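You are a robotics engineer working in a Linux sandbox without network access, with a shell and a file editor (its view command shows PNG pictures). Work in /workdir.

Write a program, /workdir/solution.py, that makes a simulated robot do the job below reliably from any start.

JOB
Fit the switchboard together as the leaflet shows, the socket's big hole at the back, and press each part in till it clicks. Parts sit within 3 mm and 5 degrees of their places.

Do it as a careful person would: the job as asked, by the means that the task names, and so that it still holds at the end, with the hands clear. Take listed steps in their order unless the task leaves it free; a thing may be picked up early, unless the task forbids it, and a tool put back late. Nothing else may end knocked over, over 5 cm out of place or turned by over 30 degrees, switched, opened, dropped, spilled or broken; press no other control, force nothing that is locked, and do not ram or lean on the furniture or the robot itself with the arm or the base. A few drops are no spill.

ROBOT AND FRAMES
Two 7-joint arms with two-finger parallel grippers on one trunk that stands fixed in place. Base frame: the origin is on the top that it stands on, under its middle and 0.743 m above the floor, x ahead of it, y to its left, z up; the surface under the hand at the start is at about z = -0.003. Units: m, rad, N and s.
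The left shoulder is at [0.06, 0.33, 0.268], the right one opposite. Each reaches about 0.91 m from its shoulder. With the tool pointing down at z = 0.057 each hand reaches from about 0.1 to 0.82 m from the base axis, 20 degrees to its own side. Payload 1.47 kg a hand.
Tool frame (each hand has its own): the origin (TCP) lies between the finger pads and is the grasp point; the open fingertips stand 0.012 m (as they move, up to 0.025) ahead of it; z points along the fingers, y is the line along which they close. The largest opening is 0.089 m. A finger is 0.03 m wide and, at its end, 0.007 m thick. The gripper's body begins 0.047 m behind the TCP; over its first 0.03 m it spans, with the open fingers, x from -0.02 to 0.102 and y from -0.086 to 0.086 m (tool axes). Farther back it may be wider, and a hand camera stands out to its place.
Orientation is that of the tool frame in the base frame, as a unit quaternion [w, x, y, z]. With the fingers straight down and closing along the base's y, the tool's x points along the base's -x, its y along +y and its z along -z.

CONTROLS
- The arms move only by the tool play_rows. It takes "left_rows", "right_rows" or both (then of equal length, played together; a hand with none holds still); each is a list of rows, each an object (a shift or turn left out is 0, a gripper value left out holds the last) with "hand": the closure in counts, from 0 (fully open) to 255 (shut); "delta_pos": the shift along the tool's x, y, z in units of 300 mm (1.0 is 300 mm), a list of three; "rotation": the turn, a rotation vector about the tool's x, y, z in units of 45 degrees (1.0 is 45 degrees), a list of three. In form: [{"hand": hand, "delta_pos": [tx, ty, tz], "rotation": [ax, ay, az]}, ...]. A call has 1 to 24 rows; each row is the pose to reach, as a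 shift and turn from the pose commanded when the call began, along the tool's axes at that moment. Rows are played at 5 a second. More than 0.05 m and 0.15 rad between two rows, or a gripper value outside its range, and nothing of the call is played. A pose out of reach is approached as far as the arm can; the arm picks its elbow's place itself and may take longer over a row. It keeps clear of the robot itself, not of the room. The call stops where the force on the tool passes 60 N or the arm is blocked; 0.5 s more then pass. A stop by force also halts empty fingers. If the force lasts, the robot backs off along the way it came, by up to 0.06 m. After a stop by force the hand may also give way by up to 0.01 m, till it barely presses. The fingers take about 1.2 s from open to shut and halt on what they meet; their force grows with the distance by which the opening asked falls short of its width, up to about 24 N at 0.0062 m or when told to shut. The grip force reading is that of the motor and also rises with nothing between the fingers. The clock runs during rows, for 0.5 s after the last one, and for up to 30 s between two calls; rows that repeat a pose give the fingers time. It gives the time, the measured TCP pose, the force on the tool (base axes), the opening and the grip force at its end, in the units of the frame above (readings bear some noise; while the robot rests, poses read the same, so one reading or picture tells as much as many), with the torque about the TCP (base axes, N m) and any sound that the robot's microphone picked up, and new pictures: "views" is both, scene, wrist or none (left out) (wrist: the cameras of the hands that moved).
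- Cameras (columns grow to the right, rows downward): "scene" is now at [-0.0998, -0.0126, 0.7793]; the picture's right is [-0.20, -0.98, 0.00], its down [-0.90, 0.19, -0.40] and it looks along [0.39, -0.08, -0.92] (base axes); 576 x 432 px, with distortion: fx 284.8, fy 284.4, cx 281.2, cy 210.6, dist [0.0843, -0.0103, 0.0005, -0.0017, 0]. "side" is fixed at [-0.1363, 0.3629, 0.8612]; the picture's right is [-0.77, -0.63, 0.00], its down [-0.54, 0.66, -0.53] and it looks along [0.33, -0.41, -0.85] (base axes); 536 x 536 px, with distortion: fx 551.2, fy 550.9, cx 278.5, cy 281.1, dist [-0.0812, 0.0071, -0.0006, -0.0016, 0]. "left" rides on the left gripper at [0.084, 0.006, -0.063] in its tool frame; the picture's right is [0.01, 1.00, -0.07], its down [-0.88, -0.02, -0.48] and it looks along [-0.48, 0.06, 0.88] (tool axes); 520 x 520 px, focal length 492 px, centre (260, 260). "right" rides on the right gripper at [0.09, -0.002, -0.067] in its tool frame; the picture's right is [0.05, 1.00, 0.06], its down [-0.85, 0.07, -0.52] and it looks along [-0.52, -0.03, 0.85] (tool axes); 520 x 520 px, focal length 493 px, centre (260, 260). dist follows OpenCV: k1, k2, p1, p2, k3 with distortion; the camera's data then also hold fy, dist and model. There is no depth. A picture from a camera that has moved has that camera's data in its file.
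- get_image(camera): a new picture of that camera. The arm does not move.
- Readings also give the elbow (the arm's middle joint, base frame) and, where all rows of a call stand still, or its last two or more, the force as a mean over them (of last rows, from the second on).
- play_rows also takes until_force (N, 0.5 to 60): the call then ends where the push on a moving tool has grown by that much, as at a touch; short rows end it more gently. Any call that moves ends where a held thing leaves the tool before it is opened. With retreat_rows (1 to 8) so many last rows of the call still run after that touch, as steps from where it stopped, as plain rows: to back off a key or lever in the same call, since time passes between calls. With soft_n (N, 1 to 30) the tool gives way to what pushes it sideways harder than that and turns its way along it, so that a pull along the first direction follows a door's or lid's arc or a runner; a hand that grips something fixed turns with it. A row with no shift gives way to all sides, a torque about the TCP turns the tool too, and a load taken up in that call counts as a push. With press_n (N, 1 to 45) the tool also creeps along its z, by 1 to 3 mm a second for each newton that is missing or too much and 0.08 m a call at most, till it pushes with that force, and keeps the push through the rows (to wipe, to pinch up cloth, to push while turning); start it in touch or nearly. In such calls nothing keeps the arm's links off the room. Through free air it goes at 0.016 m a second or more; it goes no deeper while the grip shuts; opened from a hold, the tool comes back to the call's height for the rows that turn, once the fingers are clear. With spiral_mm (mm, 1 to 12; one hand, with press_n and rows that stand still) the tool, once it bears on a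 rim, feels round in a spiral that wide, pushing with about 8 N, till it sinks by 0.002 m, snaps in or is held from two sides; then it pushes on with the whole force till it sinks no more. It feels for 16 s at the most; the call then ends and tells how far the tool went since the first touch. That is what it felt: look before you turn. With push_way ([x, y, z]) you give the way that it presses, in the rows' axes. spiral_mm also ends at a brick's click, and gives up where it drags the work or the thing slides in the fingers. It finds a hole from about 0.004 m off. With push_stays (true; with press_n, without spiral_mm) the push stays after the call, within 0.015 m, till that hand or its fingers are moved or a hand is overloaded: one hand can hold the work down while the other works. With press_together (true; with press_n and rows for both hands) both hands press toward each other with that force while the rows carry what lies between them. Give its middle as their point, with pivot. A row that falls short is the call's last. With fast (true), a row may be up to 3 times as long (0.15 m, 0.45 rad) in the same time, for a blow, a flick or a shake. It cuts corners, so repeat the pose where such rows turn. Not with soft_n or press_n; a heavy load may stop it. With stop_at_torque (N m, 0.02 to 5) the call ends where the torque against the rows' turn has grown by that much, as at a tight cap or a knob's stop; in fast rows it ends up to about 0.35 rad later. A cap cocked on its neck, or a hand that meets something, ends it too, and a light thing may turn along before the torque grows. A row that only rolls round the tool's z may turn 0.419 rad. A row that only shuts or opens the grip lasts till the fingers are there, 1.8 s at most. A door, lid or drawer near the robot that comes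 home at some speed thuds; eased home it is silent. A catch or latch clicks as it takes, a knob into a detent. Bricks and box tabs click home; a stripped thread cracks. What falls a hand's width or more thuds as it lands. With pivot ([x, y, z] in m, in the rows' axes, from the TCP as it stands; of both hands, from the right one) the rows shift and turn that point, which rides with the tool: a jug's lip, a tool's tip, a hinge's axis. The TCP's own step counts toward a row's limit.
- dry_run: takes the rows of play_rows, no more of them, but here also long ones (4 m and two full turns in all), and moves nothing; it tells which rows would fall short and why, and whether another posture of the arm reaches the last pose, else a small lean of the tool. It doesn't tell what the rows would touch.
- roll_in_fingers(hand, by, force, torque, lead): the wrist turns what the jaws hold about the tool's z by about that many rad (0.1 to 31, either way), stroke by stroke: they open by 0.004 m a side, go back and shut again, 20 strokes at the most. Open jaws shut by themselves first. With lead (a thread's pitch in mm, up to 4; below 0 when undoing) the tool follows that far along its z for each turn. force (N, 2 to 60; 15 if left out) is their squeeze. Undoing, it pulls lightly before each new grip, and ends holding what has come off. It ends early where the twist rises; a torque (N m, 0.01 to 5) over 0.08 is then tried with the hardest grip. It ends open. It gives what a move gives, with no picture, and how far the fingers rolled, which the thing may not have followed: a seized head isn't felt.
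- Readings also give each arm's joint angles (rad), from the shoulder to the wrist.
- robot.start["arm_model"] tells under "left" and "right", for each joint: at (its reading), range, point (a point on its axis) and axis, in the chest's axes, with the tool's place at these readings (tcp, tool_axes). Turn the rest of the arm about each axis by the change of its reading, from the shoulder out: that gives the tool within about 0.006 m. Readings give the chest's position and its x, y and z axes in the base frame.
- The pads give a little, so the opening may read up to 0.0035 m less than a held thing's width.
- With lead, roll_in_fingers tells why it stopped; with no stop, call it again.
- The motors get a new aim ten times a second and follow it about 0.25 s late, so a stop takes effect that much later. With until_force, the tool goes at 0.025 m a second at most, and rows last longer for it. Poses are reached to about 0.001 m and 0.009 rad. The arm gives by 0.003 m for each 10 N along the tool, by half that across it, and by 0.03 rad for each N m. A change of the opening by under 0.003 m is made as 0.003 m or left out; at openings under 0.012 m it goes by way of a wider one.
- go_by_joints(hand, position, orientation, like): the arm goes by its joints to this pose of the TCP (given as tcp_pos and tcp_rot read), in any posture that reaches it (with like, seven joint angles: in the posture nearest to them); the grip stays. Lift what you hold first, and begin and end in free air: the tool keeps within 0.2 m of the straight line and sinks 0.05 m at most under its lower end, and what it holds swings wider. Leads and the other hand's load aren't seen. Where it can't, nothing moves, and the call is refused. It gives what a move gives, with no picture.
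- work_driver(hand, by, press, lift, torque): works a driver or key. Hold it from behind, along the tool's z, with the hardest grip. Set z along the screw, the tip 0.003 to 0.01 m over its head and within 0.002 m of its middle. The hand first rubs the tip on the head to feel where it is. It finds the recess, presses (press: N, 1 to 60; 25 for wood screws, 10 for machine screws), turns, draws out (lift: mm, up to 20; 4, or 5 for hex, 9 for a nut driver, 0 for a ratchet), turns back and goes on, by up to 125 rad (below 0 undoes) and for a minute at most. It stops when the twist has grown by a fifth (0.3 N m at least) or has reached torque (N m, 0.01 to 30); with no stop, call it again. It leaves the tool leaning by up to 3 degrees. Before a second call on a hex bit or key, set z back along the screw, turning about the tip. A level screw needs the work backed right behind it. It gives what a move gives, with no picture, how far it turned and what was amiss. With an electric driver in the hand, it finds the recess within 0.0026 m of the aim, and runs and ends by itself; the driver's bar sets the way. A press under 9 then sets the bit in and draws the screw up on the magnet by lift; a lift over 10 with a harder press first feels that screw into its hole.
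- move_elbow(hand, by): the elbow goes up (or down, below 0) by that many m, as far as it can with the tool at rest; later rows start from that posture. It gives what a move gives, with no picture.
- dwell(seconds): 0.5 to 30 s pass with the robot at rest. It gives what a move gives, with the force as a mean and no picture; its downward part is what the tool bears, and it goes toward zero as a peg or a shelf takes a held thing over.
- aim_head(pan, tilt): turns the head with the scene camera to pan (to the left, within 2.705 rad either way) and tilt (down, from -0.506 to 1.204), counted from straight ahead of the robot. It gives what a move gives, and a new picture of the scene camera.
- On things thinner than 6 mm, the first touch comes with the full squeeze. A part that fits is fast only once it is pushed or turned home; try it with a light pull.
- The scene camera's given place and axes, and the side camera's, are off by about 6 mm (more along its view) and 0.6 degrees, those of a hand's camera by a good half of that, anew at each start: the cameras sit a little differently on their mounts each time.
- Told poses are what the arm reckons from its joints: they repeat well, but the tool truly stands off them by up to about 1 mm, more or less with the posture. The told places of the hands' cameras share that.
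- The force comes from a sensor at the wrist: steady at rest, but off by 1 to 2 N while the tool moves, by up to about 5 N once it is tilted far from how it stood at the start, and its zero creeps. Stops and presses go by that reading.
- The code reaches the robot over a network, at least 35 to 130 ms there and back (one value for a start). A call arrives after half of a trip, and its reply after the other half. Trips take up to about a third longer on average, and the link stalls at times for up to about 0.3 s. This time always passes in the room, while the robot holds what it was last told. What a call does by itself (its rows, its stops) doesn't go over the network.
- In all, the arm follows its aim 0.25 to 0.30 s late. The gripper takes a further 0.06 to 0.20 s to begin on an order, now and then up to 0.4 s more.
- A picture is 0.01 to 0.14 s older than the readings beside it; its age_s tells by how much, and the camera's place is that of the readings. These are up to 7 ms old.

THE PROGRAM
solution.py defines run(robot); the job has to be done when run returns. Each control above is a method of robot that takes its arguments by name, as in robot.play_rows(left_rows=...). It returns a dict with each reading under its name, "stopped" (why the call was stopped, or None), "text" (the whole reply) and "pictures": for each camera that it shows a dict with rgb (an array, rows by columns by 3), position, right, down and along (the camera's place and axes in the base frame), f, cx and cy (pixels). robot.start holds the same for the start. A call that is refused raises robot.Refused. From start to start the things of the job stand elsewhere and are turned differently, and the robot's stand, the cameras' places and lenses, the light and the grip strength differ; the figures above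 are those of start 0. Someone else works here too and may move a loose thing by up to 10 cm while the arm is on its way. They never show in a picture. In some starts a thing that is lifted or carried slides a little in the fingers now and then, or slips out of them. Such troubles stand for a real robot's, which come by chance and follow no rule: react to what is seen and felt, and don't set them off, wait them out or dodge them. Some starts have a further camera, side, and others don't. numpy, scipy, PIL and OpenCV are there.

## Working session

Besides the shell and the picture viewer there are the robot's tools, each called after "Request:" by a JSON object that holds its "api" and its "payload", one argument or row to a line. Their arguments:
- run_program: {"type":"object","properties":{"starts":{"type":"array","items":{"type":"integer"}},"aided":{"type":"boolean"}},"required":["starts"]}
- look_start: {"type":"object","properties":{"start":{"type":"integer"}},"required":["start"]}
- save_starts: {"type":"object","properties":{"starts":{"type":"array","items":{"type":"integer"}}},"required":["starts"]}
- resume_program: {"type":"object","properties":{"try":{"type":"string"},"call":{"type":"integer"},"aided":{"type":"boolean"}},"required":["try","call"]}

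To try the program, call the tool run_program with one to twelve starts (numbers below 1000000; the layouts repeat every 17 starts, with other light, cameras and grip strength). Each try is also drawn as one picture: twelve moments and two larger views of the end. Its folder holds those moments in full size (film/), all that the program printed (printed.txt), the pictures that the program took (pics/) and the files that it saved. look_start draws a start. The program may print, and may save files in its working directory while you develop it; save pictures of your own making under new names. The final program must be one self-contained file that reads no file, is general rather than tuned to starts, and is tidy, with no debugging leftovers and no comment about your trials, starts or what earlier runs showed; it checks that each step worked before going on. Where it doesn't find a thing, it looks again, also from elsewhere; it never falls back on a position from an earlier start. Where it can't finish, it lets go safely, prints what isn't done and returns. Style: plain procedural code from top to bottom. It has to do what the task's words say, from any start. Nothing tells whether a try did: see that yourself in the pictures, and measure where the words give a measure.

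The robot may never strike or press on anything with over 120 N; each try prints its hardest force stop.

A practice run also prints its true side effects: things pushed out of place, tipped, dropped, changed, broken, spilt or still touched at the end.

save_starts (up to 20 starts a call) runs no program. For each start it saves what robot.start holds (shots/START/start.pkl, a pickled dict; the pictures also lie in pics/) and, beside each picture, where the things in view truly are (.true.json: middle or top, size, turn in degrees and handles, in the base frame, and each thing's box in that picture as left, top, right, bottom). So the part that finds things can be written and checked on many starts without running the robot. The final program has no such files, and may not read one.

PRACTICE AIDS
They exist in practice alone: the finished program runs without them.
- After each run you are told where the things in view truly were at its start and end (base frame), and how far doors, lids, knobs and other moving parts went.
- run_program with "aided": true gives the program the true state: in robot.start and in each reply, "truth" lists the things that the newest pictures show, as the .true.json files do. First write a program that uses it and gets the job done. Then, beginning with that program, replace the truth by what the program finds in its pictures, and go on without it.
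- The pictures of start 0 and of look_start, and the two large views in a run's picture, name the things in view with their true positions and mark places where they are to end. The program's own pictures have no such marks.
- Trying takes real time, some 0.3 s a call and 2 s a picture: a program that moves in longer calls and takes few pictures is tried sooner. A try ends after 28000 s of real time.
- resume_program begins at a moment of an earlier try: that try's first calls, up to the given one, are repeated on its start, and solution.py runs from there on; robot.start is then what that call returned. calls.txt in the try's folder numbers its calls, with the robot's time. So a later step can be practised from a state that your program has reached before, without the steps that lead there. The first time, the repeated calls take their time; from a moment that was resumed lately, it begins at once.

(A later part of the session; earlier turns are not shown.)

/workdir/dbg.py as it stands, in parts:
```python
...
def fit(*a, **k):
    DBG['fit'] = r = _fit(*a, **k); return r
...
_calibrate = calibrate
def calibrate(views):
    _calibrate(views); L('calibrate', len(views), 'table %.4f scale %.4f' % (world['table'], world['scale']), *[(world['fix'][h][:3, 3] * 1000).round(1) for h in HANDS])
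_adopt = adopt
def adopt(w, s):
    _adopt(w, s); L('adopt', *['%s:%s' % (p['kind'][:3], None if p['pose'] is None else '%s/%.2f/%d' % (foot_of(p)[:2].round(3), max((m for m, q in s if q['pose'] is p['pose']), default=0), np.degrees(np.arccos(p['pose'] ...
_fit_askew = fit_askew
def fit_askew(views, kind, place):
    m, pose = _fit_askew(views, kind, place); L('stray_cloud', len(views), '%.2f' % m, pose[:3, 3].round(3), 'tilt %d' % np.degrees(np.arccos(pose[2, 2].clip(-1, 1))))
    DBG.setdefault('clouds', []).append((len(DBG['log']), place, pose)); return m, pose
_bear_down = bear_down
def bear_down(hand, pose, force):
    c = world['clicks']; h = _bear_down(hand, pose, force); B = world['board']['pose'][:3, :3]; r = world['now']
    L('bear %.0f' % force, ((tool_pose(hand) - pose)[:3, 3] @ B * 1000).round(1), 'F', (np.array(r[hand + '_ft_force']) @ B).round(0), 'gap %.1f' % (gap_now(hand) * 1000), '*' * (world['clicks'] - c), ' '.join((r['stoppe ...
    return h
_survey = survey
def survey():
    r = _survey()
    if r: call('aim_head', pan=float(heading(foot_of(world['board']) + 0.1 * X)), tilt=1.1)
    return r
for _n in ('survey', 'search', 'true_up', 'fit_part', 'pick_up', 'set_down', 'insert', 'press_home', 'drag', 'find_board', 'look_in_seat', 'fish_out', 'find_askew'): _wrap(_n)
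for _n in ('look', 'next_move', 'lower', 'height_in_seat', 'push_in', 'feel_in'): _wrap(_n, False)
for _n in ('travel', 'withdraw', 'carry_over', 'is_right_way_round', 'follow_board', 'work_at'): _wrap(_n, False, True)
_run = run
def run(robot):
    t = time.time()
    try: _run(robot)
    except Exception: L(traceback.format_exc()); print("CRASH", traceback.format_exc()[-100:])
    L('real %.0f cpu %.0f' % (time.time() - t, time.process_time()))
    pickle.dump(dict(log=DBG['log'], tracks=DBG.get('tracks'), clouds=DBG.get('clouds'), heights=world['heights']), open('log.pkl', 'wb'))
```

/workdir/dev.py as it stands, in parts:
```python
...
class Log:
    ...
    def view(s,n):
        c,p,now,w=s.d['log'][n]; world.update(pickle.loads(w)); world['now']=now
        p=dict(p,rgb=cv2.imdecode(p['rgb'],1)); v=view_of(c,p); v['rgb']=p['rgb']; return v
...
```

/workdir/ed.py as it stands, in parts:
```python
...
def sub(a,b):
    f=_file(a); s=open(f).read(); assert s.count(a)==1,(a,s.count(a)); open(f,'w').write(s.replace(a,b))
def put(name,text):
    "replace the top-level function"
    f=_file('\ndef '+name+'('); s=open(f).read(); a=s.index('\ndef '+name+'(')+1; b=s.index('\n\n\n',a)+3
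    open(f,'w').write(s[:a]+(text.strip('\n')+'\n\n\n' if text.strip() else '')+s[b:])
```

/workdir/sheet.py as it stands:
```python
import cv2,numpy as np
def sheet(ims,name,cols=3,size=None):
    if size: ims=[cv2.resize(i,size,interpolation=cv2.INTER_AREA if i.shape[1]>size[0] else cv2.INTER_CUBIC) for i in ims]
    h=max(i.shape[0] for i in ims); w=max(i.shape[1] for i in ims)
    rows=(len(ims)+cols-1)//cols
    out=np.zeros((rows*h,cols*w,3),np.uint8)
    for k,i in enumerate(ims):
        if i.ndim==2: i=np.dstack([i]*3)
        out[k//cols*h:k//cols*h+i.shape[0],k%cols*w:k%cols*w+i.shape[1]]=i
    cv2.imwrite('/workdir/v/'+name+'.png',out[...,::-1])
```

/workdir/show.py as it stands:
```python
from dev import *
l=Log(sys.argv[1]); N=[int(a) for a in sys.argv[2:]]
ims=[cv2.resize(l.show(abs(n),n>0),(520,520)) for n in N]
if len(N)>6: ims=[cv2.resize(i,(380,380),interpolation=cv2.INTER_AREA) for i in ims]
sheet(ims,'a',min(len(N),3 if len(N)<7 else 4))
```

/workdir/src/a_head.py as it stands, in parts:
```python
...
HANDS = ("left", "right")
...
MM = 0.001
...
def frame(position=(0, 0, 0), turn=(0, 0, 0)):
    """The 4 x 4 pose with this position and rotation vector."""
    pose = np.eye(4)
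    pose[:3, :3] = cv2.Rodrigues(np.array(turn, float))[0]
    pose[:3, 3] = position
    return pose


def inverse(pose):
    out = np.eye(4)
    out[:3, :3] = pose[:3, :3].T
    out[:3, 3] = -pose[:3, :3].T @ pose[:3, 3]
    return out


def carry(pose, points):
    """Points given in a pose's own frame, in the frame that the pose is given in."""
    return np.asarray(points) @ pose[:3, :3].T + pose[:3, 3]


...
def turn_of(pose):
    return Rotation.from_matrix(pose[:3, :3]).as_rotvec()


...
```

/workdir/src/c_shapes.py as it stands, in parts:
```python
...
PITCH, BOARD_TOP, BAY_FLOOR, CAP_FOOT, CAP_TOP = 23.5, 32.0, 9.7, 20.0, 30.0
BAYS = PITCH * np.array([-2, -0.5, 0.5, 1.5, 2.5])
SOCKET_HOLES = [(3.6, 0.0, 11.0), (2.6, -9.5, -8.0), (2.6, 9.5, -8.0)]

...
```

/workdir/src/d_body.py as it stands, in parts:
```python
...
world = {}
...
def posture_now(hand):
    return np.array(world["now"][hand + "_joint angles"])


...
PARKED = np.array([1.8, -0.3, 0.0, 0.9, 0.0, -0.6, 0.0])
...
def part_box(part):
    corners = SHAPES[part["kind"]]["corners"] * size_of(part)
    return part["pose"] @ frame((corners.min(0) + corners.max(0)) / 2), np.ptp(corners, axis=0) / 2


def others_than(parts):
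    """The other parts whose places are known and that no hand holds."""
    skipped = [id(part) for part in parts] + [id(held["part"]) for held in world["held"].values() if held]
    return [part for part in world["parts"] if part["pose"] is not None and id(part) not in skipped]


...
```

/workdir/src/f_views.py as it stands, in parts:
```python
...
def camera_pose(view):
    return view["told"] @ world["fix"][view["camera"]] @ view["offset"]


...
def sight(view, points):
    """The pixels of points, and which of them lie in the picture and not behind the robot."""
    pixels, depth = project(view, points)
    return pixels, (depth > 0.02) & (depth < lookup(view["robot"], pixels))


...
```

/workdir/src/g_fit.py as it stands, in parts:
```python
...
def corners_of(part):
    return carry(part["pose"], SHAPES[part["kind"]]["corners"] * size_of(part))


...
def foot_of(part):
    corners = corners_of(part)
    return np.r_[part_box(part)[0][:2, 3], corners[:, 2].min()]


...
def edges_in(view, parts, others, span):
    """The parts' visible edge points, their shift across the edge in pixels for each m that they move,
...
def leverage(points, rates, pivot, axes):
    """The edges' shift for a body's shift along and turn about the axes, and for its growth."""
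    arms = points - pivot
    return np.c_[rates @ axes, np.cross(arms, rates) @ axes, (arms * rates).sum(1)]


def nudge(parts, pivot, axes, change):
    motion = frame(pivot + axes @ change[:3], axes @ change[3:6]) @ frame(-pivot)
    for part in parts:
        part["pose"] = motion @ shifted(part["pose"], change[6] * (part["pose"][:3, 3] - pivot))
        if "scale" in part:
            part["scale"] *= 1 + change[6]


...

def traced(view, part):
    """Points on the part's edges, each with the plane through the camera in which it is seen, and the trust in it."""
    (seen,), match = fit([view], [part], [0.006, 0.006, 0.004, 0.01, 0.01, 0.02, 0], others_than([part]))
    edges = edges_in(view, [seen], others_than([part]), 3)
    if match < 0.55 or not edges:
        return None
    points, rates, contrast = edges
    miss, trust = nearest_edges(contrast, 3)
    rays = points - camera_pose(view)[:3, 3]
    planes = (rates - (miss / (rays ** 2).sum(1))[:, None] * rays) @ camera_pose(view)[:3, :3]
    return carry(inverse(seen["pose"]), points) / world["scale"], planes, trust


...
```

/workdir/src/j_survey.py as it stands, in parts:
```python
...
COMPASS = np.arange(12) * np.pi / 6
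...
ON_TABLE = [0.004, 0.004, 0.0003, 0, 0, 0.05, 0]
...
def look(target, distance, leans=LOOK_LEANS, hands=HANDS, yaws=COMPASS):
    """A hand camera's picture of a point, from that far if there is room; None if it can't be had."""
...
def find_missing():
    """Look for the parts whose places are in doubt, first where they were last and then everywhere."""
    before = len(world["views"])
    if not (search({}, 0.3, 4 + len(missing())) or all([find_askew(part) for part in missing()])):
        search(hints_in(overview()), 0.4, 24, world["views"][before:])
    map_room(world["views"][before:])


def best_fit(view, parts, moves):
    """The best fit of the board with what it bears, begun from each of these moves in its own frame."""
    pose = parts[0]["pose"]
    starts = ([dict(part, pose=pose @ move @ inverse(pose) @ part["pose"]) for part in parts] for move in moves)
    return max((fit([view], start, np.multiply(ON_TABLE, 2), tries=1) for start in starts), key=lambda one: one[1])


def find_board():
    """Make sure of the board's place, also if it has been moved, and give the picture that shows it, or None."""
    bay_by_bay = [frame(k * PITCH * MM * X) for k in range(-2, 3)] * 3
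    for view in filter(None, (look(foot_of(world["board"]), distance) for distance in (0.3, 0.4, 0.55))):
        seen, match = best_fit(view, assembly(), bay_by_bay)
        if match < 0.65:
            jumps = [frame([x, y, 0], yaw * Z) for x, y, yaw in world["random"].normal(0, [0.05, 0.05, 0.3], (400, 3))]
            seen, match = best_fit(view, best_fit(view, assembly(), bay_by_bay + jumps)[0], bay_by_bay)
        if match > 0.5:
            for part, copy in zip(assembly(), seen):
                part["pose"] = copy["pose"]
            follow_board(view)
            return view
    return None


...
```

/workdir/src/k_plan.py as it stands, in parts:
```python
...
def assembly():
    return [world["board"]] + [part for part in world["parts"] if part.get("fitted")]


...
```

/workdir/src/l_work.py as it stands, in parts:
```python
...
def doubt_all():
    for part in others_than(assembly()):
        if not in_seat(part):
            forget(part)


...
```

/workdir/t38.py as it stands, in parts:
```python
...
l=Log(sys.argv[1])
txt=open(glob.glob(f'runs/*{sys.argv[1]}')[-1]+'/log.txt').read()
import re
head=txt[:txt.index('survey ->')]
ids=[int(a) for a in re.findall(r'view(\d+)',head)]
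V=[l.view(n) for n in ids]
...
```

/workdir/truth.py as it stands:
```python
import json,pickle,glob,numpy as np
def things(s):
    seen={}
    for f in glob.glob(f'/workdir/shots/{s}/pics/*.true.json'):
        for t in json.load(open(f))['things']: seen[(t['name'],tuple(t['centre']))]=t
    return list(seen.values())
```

View /workdir/v/a.png

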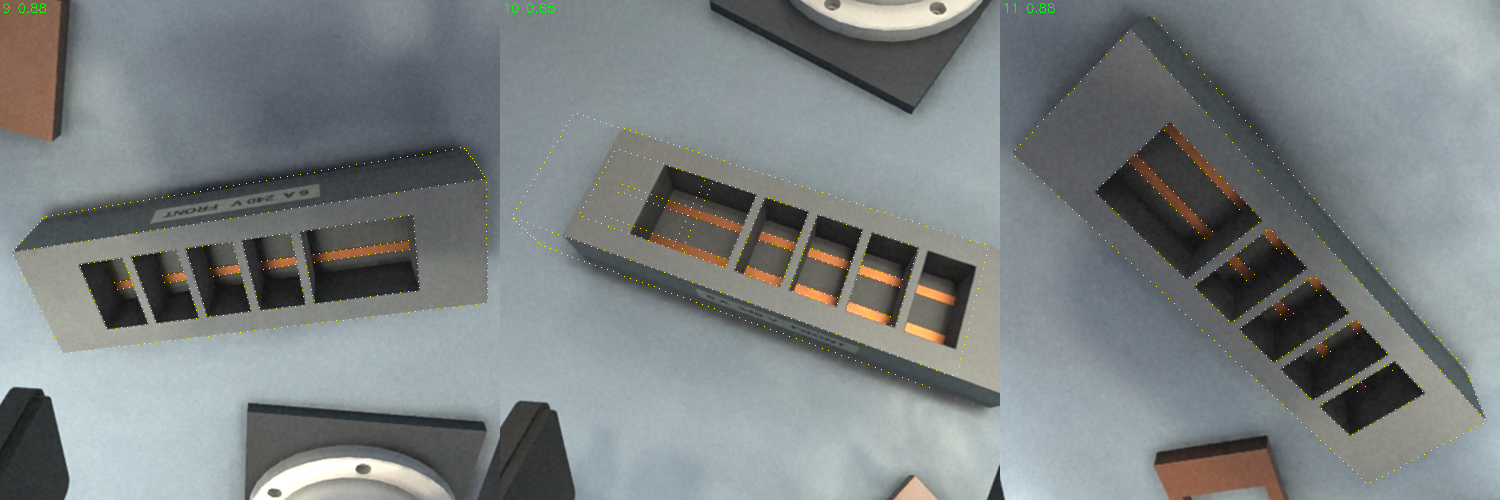

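```bash
cd /workdir && cat ed.py && python - <<'E'
from ed import *
sub('''    (seen,), match = fit([view], [part], [0.006, 0.006, 0.004, 0.01, 0.01, 0.02, 0], others_than([part]))
    edges = edges_in(view, [seen], others_than([part]), 3)
''','''    moves, others = BAY_BY_BAY if part["kind"] == "board" else [np.eye(4)], others_than([part])
    (seen,), match = best_fit(view, [part], moves * 3, [0.006, 0.006, 0.004, 0.01, 0.01, 0.02, 0], others)
    edges = edges_in(view, [seen], others, 3)
''')
sub('''def best_fit(view, parts, moves):
    """The best fit of the board with what it bears, begun from each of these moves in its own frame."""
    pose = parts[0]["pose"]
    starts = ([dict(part, pose=pose @ move @ inverse(pose) @ part["pose"]) for part in parts] for move in moves)
    return max((fit([view], start, np.multiply(ON_TABLE, 2), tries=1) for start in starts), key=lambda one: one[1])


''','')
sub('''def traced(view, part):''','''def best_fit(view, parts, moves, doubt, others=()):
    """The best of the fits that begin from each of these moves, which are given in the first part's own frame."""
    pose = parts[0]["pose"]
    starts = ([dict(part, pose=pose @ move @ inverse(pose) @ part["pose"]) for part in parts] for move in moves)
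    return max((fit([view], start, doubt, others, tries=1) for start in starts), key=lambda found: found[1])


def traced(view, part):''')
sub('''    bay_by_bay = [frame(k * PITCH * MM * X) for k in range(-2, 3)] * 3
''','''    slides, doubt = BAY_BY_BAY * 3, np.multiply(ON_TABLE, 2)
''')
sub('best_fit(view, assembly(), bay_by_bay)\n','best_fit(view, assembly(), slides, doubt)\n')
sub('best_fit(view, best_fit(view, assembly(), bay_by_bay + jumps)[0], bay_by_bay)','best_fit(view, best_fit(view, assembly(), slides + jumps, doubt)[0], slides, doubt)')
sub('''SOCKET_HOLES = ''','''BAY_BY_BAY = [frame(k * PITCH * MM * X) for k in range(-2, 3)]
SOCKET_HOLES = ''')
E
cat > t39.py <<'E'
from dev import *
import re
for run in sys.argv[1:]:
  for d in sorted(glob.glob(f'runs/{run}*')):
    l=Log(d.split('/')[1]); txt=open(d+'/log.txt').read(); head=txt[:txt.index('survey ->')]
    ids=[int(a) for a in re.findall(r'view(\d+)',head)]
    V=[l.view(n) for n in ids]; l.view(ids[-1]); M=[]
    _b=best_fit
    def best_fit(view,parts,*a):
        r=_b(view,parts,*a)
        if parts[0]['kind']=='board': M.append(round(r[1]*100))
        return r
    t=time.time(); calibrate(V); best_fit=_b
    print(d[5:],'%.0fs table %.4f scale %.4f' % (time.time()-t,world['table'], world['scale']), *[(world['fix'][h][:3, 3] * 1000).round(1) for h in HANDS],'| was',re.findall(r'calibrate \d+ (.*)',head)[-1].replace('table ','').replace('scale ',''))
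    print('      m',M,'off',[round(float(np.sqrt(np.mean(np.r_[v['offset'][:3,3]/0.0004,turn_of(v['offset'])/0.001]**2))),1) for v in V])
E
export OMP_NUM_THREADS=1; (python t39.py 030 > /tmp/a.txt &  python t39.py 024 > /tmp/b.txt; wait); cat /tmp/a.txt /tmp/b.txt
```

```text
import re,glob
def _file(key):
    F=[f for f in sorted(glob.glob('/workdir/src/*.py')) if key in open(f).read()]; assert len(F)==1,(key,F); return F[0]
def sub(a,b):
    f=_file(a); s=open(f).read(); assert s.count(a)==1,(a,s.count(a)); open(f,'w').write(s.replace(a,b))
def put(name,text):
    "replace the top-level function"
    f=_file('\ndef '+name+'('); s=open(f).read(); a=s.index('\ndef '+name+'(')+1; b=s.index('\n\n\n',a)+3
    open(f,'w').write(s[:a]+(text.strip('\n')+'\n\n\n' if text.strip() else '')+s[b:])
030_start52 12s table -0.0053 scale 1.0134 [-4.6  0.5 -1.6] [1.3 3.4 5.1] | was -0.0053 1.0135 [-4.6  0.5 -1.6] [1.2 3.4 5.1]
      m [] off [0.6, 0.3, 0.0, 0.3, 0.4, 0.5, 0.4, 0.3, 0.4, 0.4, 0.2, 0.3]
030_start53 9s table -0.0061 scale 0.9887 [-1.9 -4.6 -0.6] [-0.6  0.9 -0.4] | was 0.0011 0.9832 [ 2.9 -2.  -7.3] [ 1.2  3.4 -6.4]
      m [] off [0.2, 0.4, 0.2, 0.2, 0.3, 0.3, 0.3, 0.5, 0.5]
030_start54 10s table -0.0045 scale 1.0042 [-1.8  1.2 -1.7] [-0.1  3.  -3.5] | was -0.0045 1.0042 [-1.8  1.2 -1.7] [-0.1  3.  -3.5]
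      m [] off [0.2, 0.3, 0.2, 0.8, 0.6, 0.4, 0.6, 0.5, 0.6]
030_start55 11s table -0.0076 scale 1.0392 [ 2.3  1.3 -3.5] [-0.4  2.7 -4.4] | was -0.0076 1.0392 [ 2.3  1.3 -3.5] [-0.4  2.7 -4.4]
      m [] off [0.3, 0.2, 0.2, 0.2, 0.1, 0.3, 0.4, 0.3, 0.4, 0.5]
030_start56 11s table -0.0079 scale 0.9664 [-1.4  0.6 -2.1] [-0.3 -0.4 -2.1] | was -0.0079 0.9664 [-1.4  0.6 -2.1] [-0.3 -0.4 -2.1]
      m [] off [0.3, 0.3, 0.2, 0.2, 0.2, 0.3, 0.3, 0.2, 0.2, 0.3]
030_start57 11s table -0.0087 scale 1.0178 [ 1.  -1.3  2.6] [-1.5 -2.1  1.2] | was -0.0087 1.0178 [ 1.  -1.3  2.6] [-1.5 -2.1  1.2]
      m [] off [0.2, 0.3, 0.3, 0.2, 0.3, 0.5, 0.5, 0.4, 0.4]
030_start58 11s table -0.0027 scale 1.0501 [-0.8  0.6 -1. ] [ 0.8 -4.2  0.8] | was -0.0027 1.0497 [-0.8  0.7 -1. ] [ 0.8 -4.2  0.9]
      m [] off [0.3, 0.2, 0.3, 0.2, 0.2, 0.4, 0.4, 0.3, 0.5, 0.3, 0.5]
030_start59 13s table -0.0086 scale 1.0272 [-1.6  1.1 -2.6] [0.1 2.5 1.7] | was -0.0086 1.0273 [-1.6  1.1 -2.6] [0.1 2.5 1.7]
      m [] off [0.3, 0.2, 0.3, 0.3, 0.3, 0.3, 0.1, 0.4, 0.4]
030_start60 13s table -0.0068 scale 1.0676 [1.6 0.4 6.9] [-0.8  0.3 -5.7] | was -0.0068 1.0676 [1.6 0.4 6.9] [-0.8  0.3 -5.7]
      m [] off [0.3, 0.3, 0.2, 0.1, 0.1, 0.3, 0.2, 0.1, 0.3, 0.3, 0.3]
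030_start61 13s table -0.0095 scale 0.9766 [0.3 1.7 3.9] [ 1.9 -0.9  6.2] | was -0.0095 0.9766 [0.3 1.7 3.9] [ 1.9 -0.9  6.2]
      m [] off [0.2, 0.3, 0.2, 0.2, 0.2, 0.3, 0.3, 0.3, 0.5, 0.3]
030_start62 12s table -0.0032 scale 1.0338 [-1.6 -4.7  0.5] [ 0.3 -0.5 -5.1] | was -0.0032 1.0338 [-1.6 -4.7  0.5] [ 0.3 -0.5 -5.1]
      m [] off [0.2, 0.1, 0.1, 0.2, 0.1, 0.1, 0.4, 0.0, 0.0, 0.1]
030_start63 15s table -0.0047 scale 0.9996 [-6.9 -3.9 -4.9] [-5.6  0.2 -1.6] | was -0.0047 0.9996 [-6.9 -3.9 -4.9] [-5.6  0.2 -1.6]
      m [] off [0.4, 0.1, 0.3, 0.3, 0.3, 0.3, 0.5, 0.4, 0.5, 0.5]Traceback (most recent call last):
  File "/workdir/t39.py", line 14, in <module>
    print(d[5:],'%.0fs table %.4f scale %.4f' % (time.time()-t,world['table'], world['scale']), *[(world['fix'][h][:3, 3] * 1000).round(1) for h in HANDS],'| was',re.findall(r'calibrate \d+ (.*)',head)[-1].replace('table ','').replace('scale ',''))
                                                                                                                                                                   ~~~~~~~~~~~~~~~~~~~~~~~~~~~~~~~~~~~~~~^^^^
IndexError: list index out of range
```

```bash
cd /workdir && python - <<'E'
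from ed import *
put('calibrate','''
def calibrate(views):
    """Fit the table's height, the parts' size and places and the hand cameras' mounts to the pictures together.

    A trace or a picture that disagrees with the rest counts for less."""
    parts = others_than([])
    traces = {(v, p): traced(view, part) for v, view in enumerate(views) for p, part in enumerate(parts)
              if sight(view, corners_of(part))[1].mean() > 0.6}
    settings = [world["fix"][hand] for hand in HANDS] + [view["offset"] for view in views]
    mount_doubt, view_doubt = np.repeat([0.004, 0.007], 3), np.repeat([0.0004, 0.001], 3)
    for _ in range(20):
        amounts = np.array([np.r_[pose[:3, 3], turn_of(pose)] for pose in settings])
        discord = np.sqrt(((amounts[2:] / view_doubt) ** 2).mean(1)).clip(1, None)
        state = np.r_[world["table"] + 0.004, world["scale"] - 1, amounts.ravel(), np.zeros(3 * len(parts))]
        doubt = np.r_[0.01, 0.06, mount_doubt, mount_doubt, np.outer(discord, view_doubt).ravel(), [0.05] * 3 * len(parts)]
        normal, pull = np.diag(doubt ** -2), -state / doubt ** 2
        for v, p in filter(traces.get, traces):
            local, planes, trust = traces[v, p]
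            camera, points = camera_pose(views[v]), carry(parts[p]["pose"], local * world["scale"])
            rates = planes @ camera[:3, :3].T
            misses = (rates * (camera[:3, 3] - points)).sum(1)
            of_part = leverage(points, rates, foot_of(parts[p]), np.eye(3))
            of_camera = -leverage(points, rates, camera[:3, 3], camera[:3, :3])[:, :6]
            levers = np.c_[of_part[:, [2, 6]], of_camera, of_camera, of_part[:, [0, 1, 5]]]
            weighted = levers.T * trust / (2 + np.mean(trust * misses ** 2)) ** 2
            columns = np.r_[0, 1, 2 + 6 * HANDS.index(views[v]["camera"]) + np.arange(6), 14 + 6 * v + np.arange(6),
                            14 + 6 * len(views) + 3 * p + np.arange(3)]
            normal[np.ix_(columns, columns)] += weighted @ levers
            pull[columns] += weighted @ misses
        (rise, growth), shifts, moves = np.split(np.linalg.solve(normal, pull), [2, 14 + 6 * len(views)])
        for pose, shift in zip(settings, shifts.reshape(-1, 2, 3)):
            pose[:] = pose @ frame(*shift)
        for part, (x, y, turn) in zip(parts, moves.reshape(-1, 3)):
            nudge([part], foot_of(part), np.eye(3), np.array([x, y, rise, 0, 0, turn, growth]))
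        world["table"] += rise
        world["scale"] *= 1 + growth
''')
E
cat > t39.py <<'E'
import dev
from dev import *
import re
if sys.argv[1]=='nobay': dev.BAY_BY_BAY=[np.eye(4)]; sys.argv.pop(1)
for run in sys.argv[1:]:
  for d in sorted(glob.glob(f'runs/{run}*')):
    l=Log(d.split('/')[1]); txt=open(d+'/log.txt').read(); head=txt[:txt.index('survey ->')]
    if 'calibrate' not in head: continue
    ids=[int(a) for a in re.findall(r'view(\d+)',head)]
    V=[l.view(n) for n in ids]; l.view(ids[-1]); M=[]
    _b=dev.best_fit
    def bf(view,parts,*a):
        r=_b(view,parts,*a)
        if parts[0]['kind']=='board': M.append(round(r[1]*100))
        return r
    dev.best_fit=bf; t=time.time(); calibrate(V); dev.best_fit=_b
    print(d[5:],'%.0fs %.4f %.4f' % (time.time()-t,world['table'], world['scale']), *[(world['fix'][h][:3, 3] * 1000).round(1) for h in HANDS],'| was',re.findall(r'calibrate \d+ (.*)',head)[-1].replace('table ','').replace('scale ',''),
       'm',min(M),'off',max(round(float(np.sqrt(np.mean(np.r_[v['offset'][:3,3]/0.0004,turn_of(v['offset'])/0.001]**2))),1) for v in V), 'untraced',sum(not v['offset'][:3,3].any() for v in V[-6:]))
E
export OMP_NUM_THREADS=1; python t39.py nobay 030_start53; (python t39.py 030 > /tmp/a.txt &  python t39.py 024 > /tmp/b.txt; wait); cat /tmp/a.txt /tmp/b.txt
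```

```text
030_start53 3s -0.0054 0.9885 [17.1  1.6 -4.4] [-0.4  1.1 -1. ] | was 0.0011 0.9832 [ 2.9 -2.  -7.3] [ 1.2  3.4 -6.4] m 65 off 0.3 untraced 0
030_start52 12s -0.0053 1.0137 [-4.5  0.5 -1.7] [1.2 3.4 5. ] | was -0.0053 1.0135 [-4.6  0.5 -1.6] [1.2 3.4 5.1] m 78 off 0.6 untraced 0
030_start53 9s -0.0061 0.9888 [-1.9 -4.6 -0.7] [-0.6  0.9 -0.4] | was 0.0011 0.9832 [ 2.9 -2.  -7.3] [ 1.2  3.4 -6.4] m 83 off 0.5 untraced 0
030_start54 10s -0.0045 1.0042 [-1.8  1.2 -1.7] [-0.1  3.  -3.5] | was -0.0045 1.0042 [-1.8  1.2 -1.7] [-0.1  3.  -3.5] m 84 off 0.8 untraced 0
030_start55 11s -0.0076 1.0392 [ 2.3  1.3 -3.6] [-0.4  2.7 -4.4] | was -0.0076 1.0392 [ 2.3  1.3 -3.5] [-0.4  2.7 -4.4] m 80 off 0.5 untraced 0
030_start56 11s -0.0079 0.9664 [-1.4  0.6 -2.1] [-0.3 -0.4 -2.1] | was -0.0079 0.9664 [-1.4  0.6 -2.1] [-0.3 -0.4 -2.1] m 77 off 0.3 untraced 0
030_start57 12s -0.0087 1.0182 [ 1.  -1.3  2.6] [-1.4 -2.1  1.1] | was -0.0087 1.0178 [ 1.  -1.3  2.6] [-1.5 -2.1  1.2] m 80 off 0.5 untraced 0
030_start58 11s -0.0027 1.0501 [-0.8  0.6 -1. ] [ 0.8 -4.2  0.8] | was -0.0027 1.0497 [-0.8  0.7 -1. ] [ 0.8 -4.2  0.9] m 82 off 0.5 untraced 0
030_start59 12s -0.0086 1.0273 [-1.6  1.1 -2.6] [0.1 2.5 1.7] | was -0.0086 1.0273 [-1.6  1.1 -2.6] [0.1 2.5 1.7] m 81 off 0.4 untraced 0
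030_start60 11s -0.0068 1.0677 [1.6 0.4 6.9] [-0.8  0.3 -5.7] | was -0.0068 1.0676 [1.6 0.4 6.9] [-0.8  0.3 -5.7] m 82 off 0.3 untraced 0
030_start61 11s -0.0095 0.9768 [0.3 1.7 3.9] [ 1.9 -0.9  6.2] | was -0.0095 0.9766 [0.3 1.7 3.9] [ 1.9 -0.9  6.2] m 87 off 0.5 untraced 0
030_start62 11s -0.0032 1.0338 [-1.6 -4.7  0.5] [ 0.3 -0.5 -5.1] | was -0.0032 1.0338 [-1.6 -4.7  0.5] [ 0.3 -0.5 -5.1] m 3 off 0.4 untraced 2
030_start63 13s -0.0047 0.9996 [-6.9 -3.8 -4.9] [-5.6  0.2 -1.6] | was -0.0047 0.9996 [-6.9 -3.9 -4.9] [-5.6  0.2 -1.6] m 80 off 0.5 untraced 0
024_start41 11s -0.0026 1.0485 [-2.  -0.9 -4. ] [-1.8  1.1 -1.9] | was -0.0026 1.0485 [-2.  -0.9 -4. ] [-1.9  1.1 -2. ] m 22 off 0.3 untraced 1
024_start42 11s -0.0080 1.0265 [ 1.2 -0.4  2.6] [-1.9  2.  -1.3] | was -0.0080 1.0268 [ 1.2 -0.3  2.6] [-1.9  2.1 -1.4] m 87 off 0.4 untraced 0
024_start43 10s -0.0072 1.0676 [ 4.5 -4.2  1.9] [-4.2 -2.8  0.8] | was -0.0072 1.0675 [ 4.5 -4.2  1.9] [-4.2 -2.8  0.8] m 80 off 0.5 untraced 0
024_start44 11s -0.0096 0.9768 [-2.5  1.8  3.7] [-1.2 -0.8  1.8] | was -0.0095 0.9766 [-2.5  1.9  3.7] [-1.  -0.8  1.9] m 81 off 0.3 untraced 0
024_start45 12s -0.0028 1.0330 [-2.4 -5.7 -0.6] [ 3.3  2.5 -4.4] | was -0.0028 1.0329 [-2.4 -5.7 -0.6] [ 3.3  2.5 -4.4] m 82 off 0.7 untraced 0
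024_start46 12s -0.0047 0.9990 [ 3.2  0.2 -1. ] [0.2 3.9 3.9] | was -0.0047 0.9989 [ 3.2  0.2 -1. ] [0.3 4.  3.9] m 81 off 0.4 untraced 0
024_start47 9s -0.0012 0.9250 [ 1.1 -3.8  1.6] [-1.1 -2.3  9.8] | was -0.0012 0.9249 [ 1.1 -3.8  1.6] [-1.1 -2.2  9.9] m 76 off 0.5 untraced 0
024_start48 10s -0.0028 0.9231 [-3.2 -0.1 -2.5] [-1.3  3.3 -7.5] | was -0.0028 0.9232 [-3.1  0.  -2.6] [-1.3  3.4 -7.5] m 75 off 0.3 untraced 0
024_start50 12s -0.0088 0.9661 [-0.6 -0.6 -7.7] [ 0.3  0.4 -5.1] | was -0.0089 0.9664 [-0.5 -0.6 -7.8] [ 0.3  0.4 -5.1] m 78 off 0.7 untraced 0
024_start51 15s -0.0027 1.0468 [-1.  -2.9 -1.8] [3.1 4.5 3.8] | was -0.0027 1.0468 [-1.  -2.9 -1.8] [3.1 4.5 3.8] m 79 off 0.5 untraced 0
```

```bash
cd /workdir && python - <<'E'
from ed import *
put('calibrate','''
def calibrate(views):
    """Fit the table's height, the parts' size and places and the hand cameras' mounts to the pictures together.

    Tells whether the pictures agree, and at least two of each hand's show a part."""
    parts = others_than([])
    traces = {(v, p): traced(view, part) for v, view in enumerate(views) for p, part in enumerate(parts)
              if sight(view, corners_of(part))[1].mean() > 0.6}
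    settings = [world["fix"][hand] for hand in HANDS] + [view["offset"] for view in views]
    doubt = np.r_[0.01, 0.06, np.tile(np.repeat([0.004, 0.007], 3), 2),
                  np.tile(np.repeat([0.0004, 0.001], 3), len(views)), np.full(3 * len(parts), 0.05)]
    for _ in range(4):
        state = np.r_[world["table"] + 0.004, world["scale"] - 1,
                      np.ravel([(pose[:3, 3], turn_of(pose)) for pose in settings]), np.zeros(3 * len(parts))]
        normal, pull = np.diag(doubt ** -2), -state / doubt ** 2
        discord = np.abs(state / doubt)[14:].max()
        for v, p in filter(traces.get, traces):
            local, planes, trust = traces[v, p]
            camera, points = camera_pose(views[v]), carry(parts[p]["pose"], local * world["scale"])
            rates = planes @ camera[:3, :3].T
            misses = (rates * (camera[:3, 3] - points)).sum(1)
            of_part = leverage(points, rates, foot_of(parts[p]), np.eye(3))
            of_camera = -leverage(points, rates, camera[:3, 3], camera[:3, :3])[:, :6]
            levers = np.c_[of_part[:, [2, 6]], of_camera, of_camera, of_part[:, [0, 1, 5]]]
            columns = np.r_[0, 1, 2 + 6 * HANDS.index(views[v]["camera"]) + np.arange(6), 14 + 6 * v + np.arange(6),
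                            14 + 6 * len(views) + 3 * p + np.arange(3)]
            normal[np.ix_(columns, columns)] += levers.T * trust / 4 @ levers
            pull[columns] += levers.T * trust / 4 @ misses
            discord = max(discord, np.mean(trust * misses ** 2))
        (rise, growth), shifts, moves = np.split(np.linalg.solve(normal, pull), [2, 14 + 6 * len(views)])
        for pose, shift in zip(settings, shifts.reshape(-1, 2, 3)):
            pose[:] = pose @ frame(*shift)
        for part, (x, y, turn) in zip(parts, moves.reshape(-1, 3)):
            nudge([part], foot_of(part), np.eye(3), np.array([x, y, rise, 0, 0, turn, growth]))
        world["table"] += rise
        world["scale"] *= 1 + growth
    useful = [views[v]["camera"] for v in {v for v, _ in filter(traces.get, traces)}]
    world["dbg"] = (np.abs(state / doubt)[14:].max().round(1), round(discord, 1), [useful.count(h) for h in HANDS])
    return discord < 4 and min(map(useful.count, HANDS)) > 1
''')
E
sed -i "s/'untraced',.*/world['dbg'])/" t39.py
export OMP_NUM_THREADS=1; python t39.py nobay 030_start53; (python t39.py 030 > /tmp/a.txt &  python t39.py 024 029 > /tmp/b.txt; wait); cat /tmp/a.txt /tmp/b.txt | sed 's/ [0-9]*s .* m / m /'; grep -n '"fix"\|"views"' src/*.py | cut -c1-170
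```

```text
030_start53 3s 0.0011 0.9832 [ 2.9 -2.  -7.3] [ 1.2  3.4 -6.4] | was 0.0011 0.9832 [ 2.9 -2.  -7.3] [ 1.2  3.4 -6.4] m 65 off 9.7 (np.float64(20.7), np.float64(20.7), [3, 6])
030_start52 m 78 off 0.6 (np.float64(1.1), np.float64(1.1), [3, 8])
030_start53 m 83 off 0.5 (np.float64(1.0), np.float64(1.0), [3, 6])
030_start54 m 84 off 0.8 (np.float64(1.5), np.float64(1.5), [6, 3])
030_start55 m 80 off 0.5 (np.float64(1.0), np.float64(1.0), [6, 4])
030_start56 m 77 off 0.3 (np.float64(0.7), np.float64(0.7), [3, 7])
030_start57 m 80 off 0.5 (np.float64(0.9), np.float64(0.9), [3, 6])
030_start58 m 82 off 0.5 (np.float64(1.1), np.float64(1.1), [8, 3])
030_start59 m 81 off 0.4 (np.float64(0.7), np.float64(0.7), [5, 4])
030_start60 m 82 off 0.3 (np.float64(0.6), np.float64(0.6), [3, 8])
030_start61 m 87 off 0.5 (np.float64(0.7), np.float64(0.7), [7, 3])
030_start62 m 3 off 0.4 (np.float64(0.6), np.float64(0.6), [7, 1])
030_start63 m 80 off 0.5 (np.float64(0.8), np.float64(0.8), [4, 6])
024_start41 m 22 off 0.3 (np.float64(0.6), np.float64(0.6), [8, 3])
024_start42 m 87 off 0.4 (np.float64(0.7), np.float64(0.7), [3, 6])
024_start43 m 80 off 0.5 (np.float64(0.9), np.float64(0.9), [3, 8])
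024_start44 m 81 off 0.3 (np.float64(0.7), np.float64(0.7), [6, 3])
024_start45 m 82 off 0.8 (np.float64(1.3), np.float64(1.3), [6, 3])
024_start46 m 81 off 0.4 (np.float64(0.7), np.float64(0.7), [6, 3])
024_start47 m 76 off 0.5 (np.float64(1.1), np.float64(1.1), [8, 3])
024_start48 m 75 off 0.4 (np.float64(0.8), np.float64(0.8), [6, 3])
024_start50 m 78 off 0.8 (np.float64(1.2), np.float64(1.2), [5, 5])
024_start51 m 79 off 0.5 (np.float64(0.7), np.float64(0.7), [3, 9])
029_start10 m 86 off 0.7 (np.float64(1.3), np.float64(1.3), [6, 3])
029_start14 m 79 off 0.5 (np.float64(0.7), np.float64(0.7), [7, 3])
029_start41 m 77 off 0.4 (np.float64(0.9), np.float64(0.9), [8, 3])
029_start43 m 79 off 0.7 (np.float64(1.2), np.float64(1.2), [3, 8])
src/f_views.py:17:    return view["told"] @ world["fix"][view["camera"]] @ view["offset"]
src/g_fit.py:161:    settings = [world["fix"][hand] for hand in HANDS] + [view["offset"] for view in views]
src/j_survey.py:139:            world["views"].append(view)
src/j_survey.py:159:    before = len(world["views"])
src/j_survey.py:161:        search(hints_in(overview()), 0.4, 24, world["views"][before:])
src/j_survey.py:162:    map_room(world["views"][before:])
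src/j_survey.py:288:    views = list(world["views"])
src/j_survey.py:309:    calibrate(world["views"])
src/j_survey.py:310:    leaflet = find_leaflet(scenes + world["views"])
src/j_survey.py:312:        world["views"] += filter(None, [look((foot_of(leaflet) + foot_of(world["board"])) / 2, 0.55)])
src/j_survey.py:313:        world["leaflet"] = find_leaflet(scenes + world["views"])
src/j_survey.py:314:    map_room(scenes + world["views"])
```

```bash
cd /workdir && python - <<'E'
from ed import *
sub('''    Tells whether the pictures agree, and at least two of each hand's show a part."""''','''    Tells for each picture whether it shows a part and all agree."""''')
sub('''    useful = [views[v]["camera"] for v in {v for v, _ in filter(traces.get, traces)}]
    world["dbg"] = (np.abs(state / doubt)[14:].max().round(1), round(discord, 1), [useful.count(h) for h in HANDS])
    return discord < 4 and min(map(useful.count, HANDS)) > 1
''','''    return [discord < 4 and any(traces.get((v, p)) for p in range(len(parts))) for v in range(len(views))]
''')
put('true_up','''
def close_views():
    """Close pictures from several sides with each hand: of the board, or else of a part that the hand can get to."""
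    views = []
    for hand in sorted(HANDS, key=lambda hand: -np.abs(posture_now(hand) - PARKED).max()):
        for yaws, leans in zip(np.split(COMPASS, 3), [(0, 0.25, 0.6), (0.9, 0.6, 0.1), (0, 0.25, 0.6)]):
            looks = (look(part_box(part)[0][:3, 3], 0.22, leans, [hand], yaws) for part in others_than([]))
            views += itertools.islice(filter(None, looks), 1)
    return views


def true_up():
    """Calibrate on close pictures. If they disagree, as when a thing is moved meanwhile, begin afresh."""
    for attempt in range(3):
        if attempt:
            world.update(views=[], fix={camera: np.eye(4) for camera in world["fix"]})
            find_board()
            doubt_all()
            find_missing()
        views = close_views()
        if all(calibrate(views + world["views"])[:len(views)]):
            return
''')
E
grep -n "def others_than" -A3 src/*.py; grep -n "press_home(pilot" -A22 runs/030_start52/log.txt | cut -c1-170 | head -30
```

```text
src/d_body.py:143:def others_than(parts):
src/d_body.py-144-    """The other parts whose places are known and that no hand holds."""
src/d_body.py-145-    skipped = [id(part) for part in parts] + [id(held["part"]) for held in world["held"].values() if held]
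src/d_body.py-146-    return [part for part in world["parts"] if part["pose"] is not None and id(part) not in skipped]
222:[259 514]   press_home(pilot light, 3)
223-[262 517]     track v45 board 4 m0.90 mm [-0.1 -1.   0.4] deg [ 0.   0.  -0.1] 
224-[262 517]     track v45 pilot light 1 m0.87 mm [ 0.5 -0.1 -0.6] deg [ 5.2 -0.3  0.3] 
225-[262 517]     height_in_seat(view45, pilot light) -> 0.0069
226-[265 524]     ! play_rows {'until_force': 5} stopped in row 9 (right hand): the force on the to  [0.3229, -0.2468, 0.0719] [-0.6, -0.3, 0.4] 0.0157 
227-[265 524]     lower(right, [ 0.3222 -0.2471  0.0609], 5, 0.0020) -> 0.0110
228-[266 526]     bear 16 [-0.1 -1.2  7.4] F [-0.  2.  8.] gap 16.0  
229-[267 530]     bear 26 [ 0.1 -3.2  4.2] F [-1.  7. 24.] gap 15.1  
230-[268 532]     ! play_rows {}  snap [0.3178, -0.2483, 0.0633] [1.8, 2.5, 26.6] 0.0132 
231-[268 532]     bear 35 [-0.1 -4.5 -0.6] F [-2.  2. 27.] gap 13.2 * 
232-[269 535]     bear -0 [ 0.5 -1.4 -0.4] F [-1. -6. 12.] gap 12.9  
233-[270 536]     ! play_rows {} stopped in row 3 (right hand): the held thing left  [0.3198, -0.2488, 0.0842] [-0.4, -0.5, 0.2] 0.016 
234-[271 537]     push_in(right, [ 0.3222 -0.2471  0.0639], 3) -> True
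235-[274 540]     track v46 board 4 m0.90 mm [-2.6 -1.8  0.2] deg [ 0.   0.  -0.9] 
236-[274 540]     track v46 pilot light 1 m0.82 mm [ 0.  -3.1 -4.6] deg [ 2.4 -2.7 -0.4] 
237-[274 540]     height_in_seat(view46, pilot light) -> None
238-[274 540]   press_home -> False
239-[274 540]   find_board()
240-[278 546]     look([ 0.307 -0.209 -0.005], 0.3000) -> view47
241-[278 546]     track v47 board 4 m0.80 mm [ 0. -0.  0.] deg [0. 0. 0.] 
242-[278 546]   find_board -> view47
243-[278 546]   look_in_seat(view47, pilot light)
244-[278 546]   look_in_seat -> None
```

```bash
cd /workdir && python show.py 030_start52 45 46 -46 -47 && cat src/e_motion.py | sed -n '/^def lower/,$p'
```

```text
def lower(hand, pose, force=5, step=0.003):
    """Go slowly to a pose, or till that force is met; tells how far above the pose the tool ends."""
    slide(hand, pose, step, until_force=force)
    return tool_pose(hand)[2, 3] - pose[2, 3]


def bear_down(hand, pose, force):
    """Push straight down with that force, keeping over a pose; tells how far above the pose the tool ends.

    Under such a load the arm gives upward and away from its shoulder, so the aim leads the other way."""
    place = tool_pose(hand)[:3, 3]
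    out, astray = (place - [carry(MIRROR[hand], SHOULDER), pose[:3, 3]]) * [1, 1, 0]
    give = MM * (0.32 * unit(out) + (0.3 + 1.3 * out @ out) * Z)
    slide(hand, shifted(world["aim"][hand], (push_now(hand) - force) * give - astray), 1.5 * MM, still=2)
    return tool_pose(hand)[2, 3] - pose[2, 3]
```

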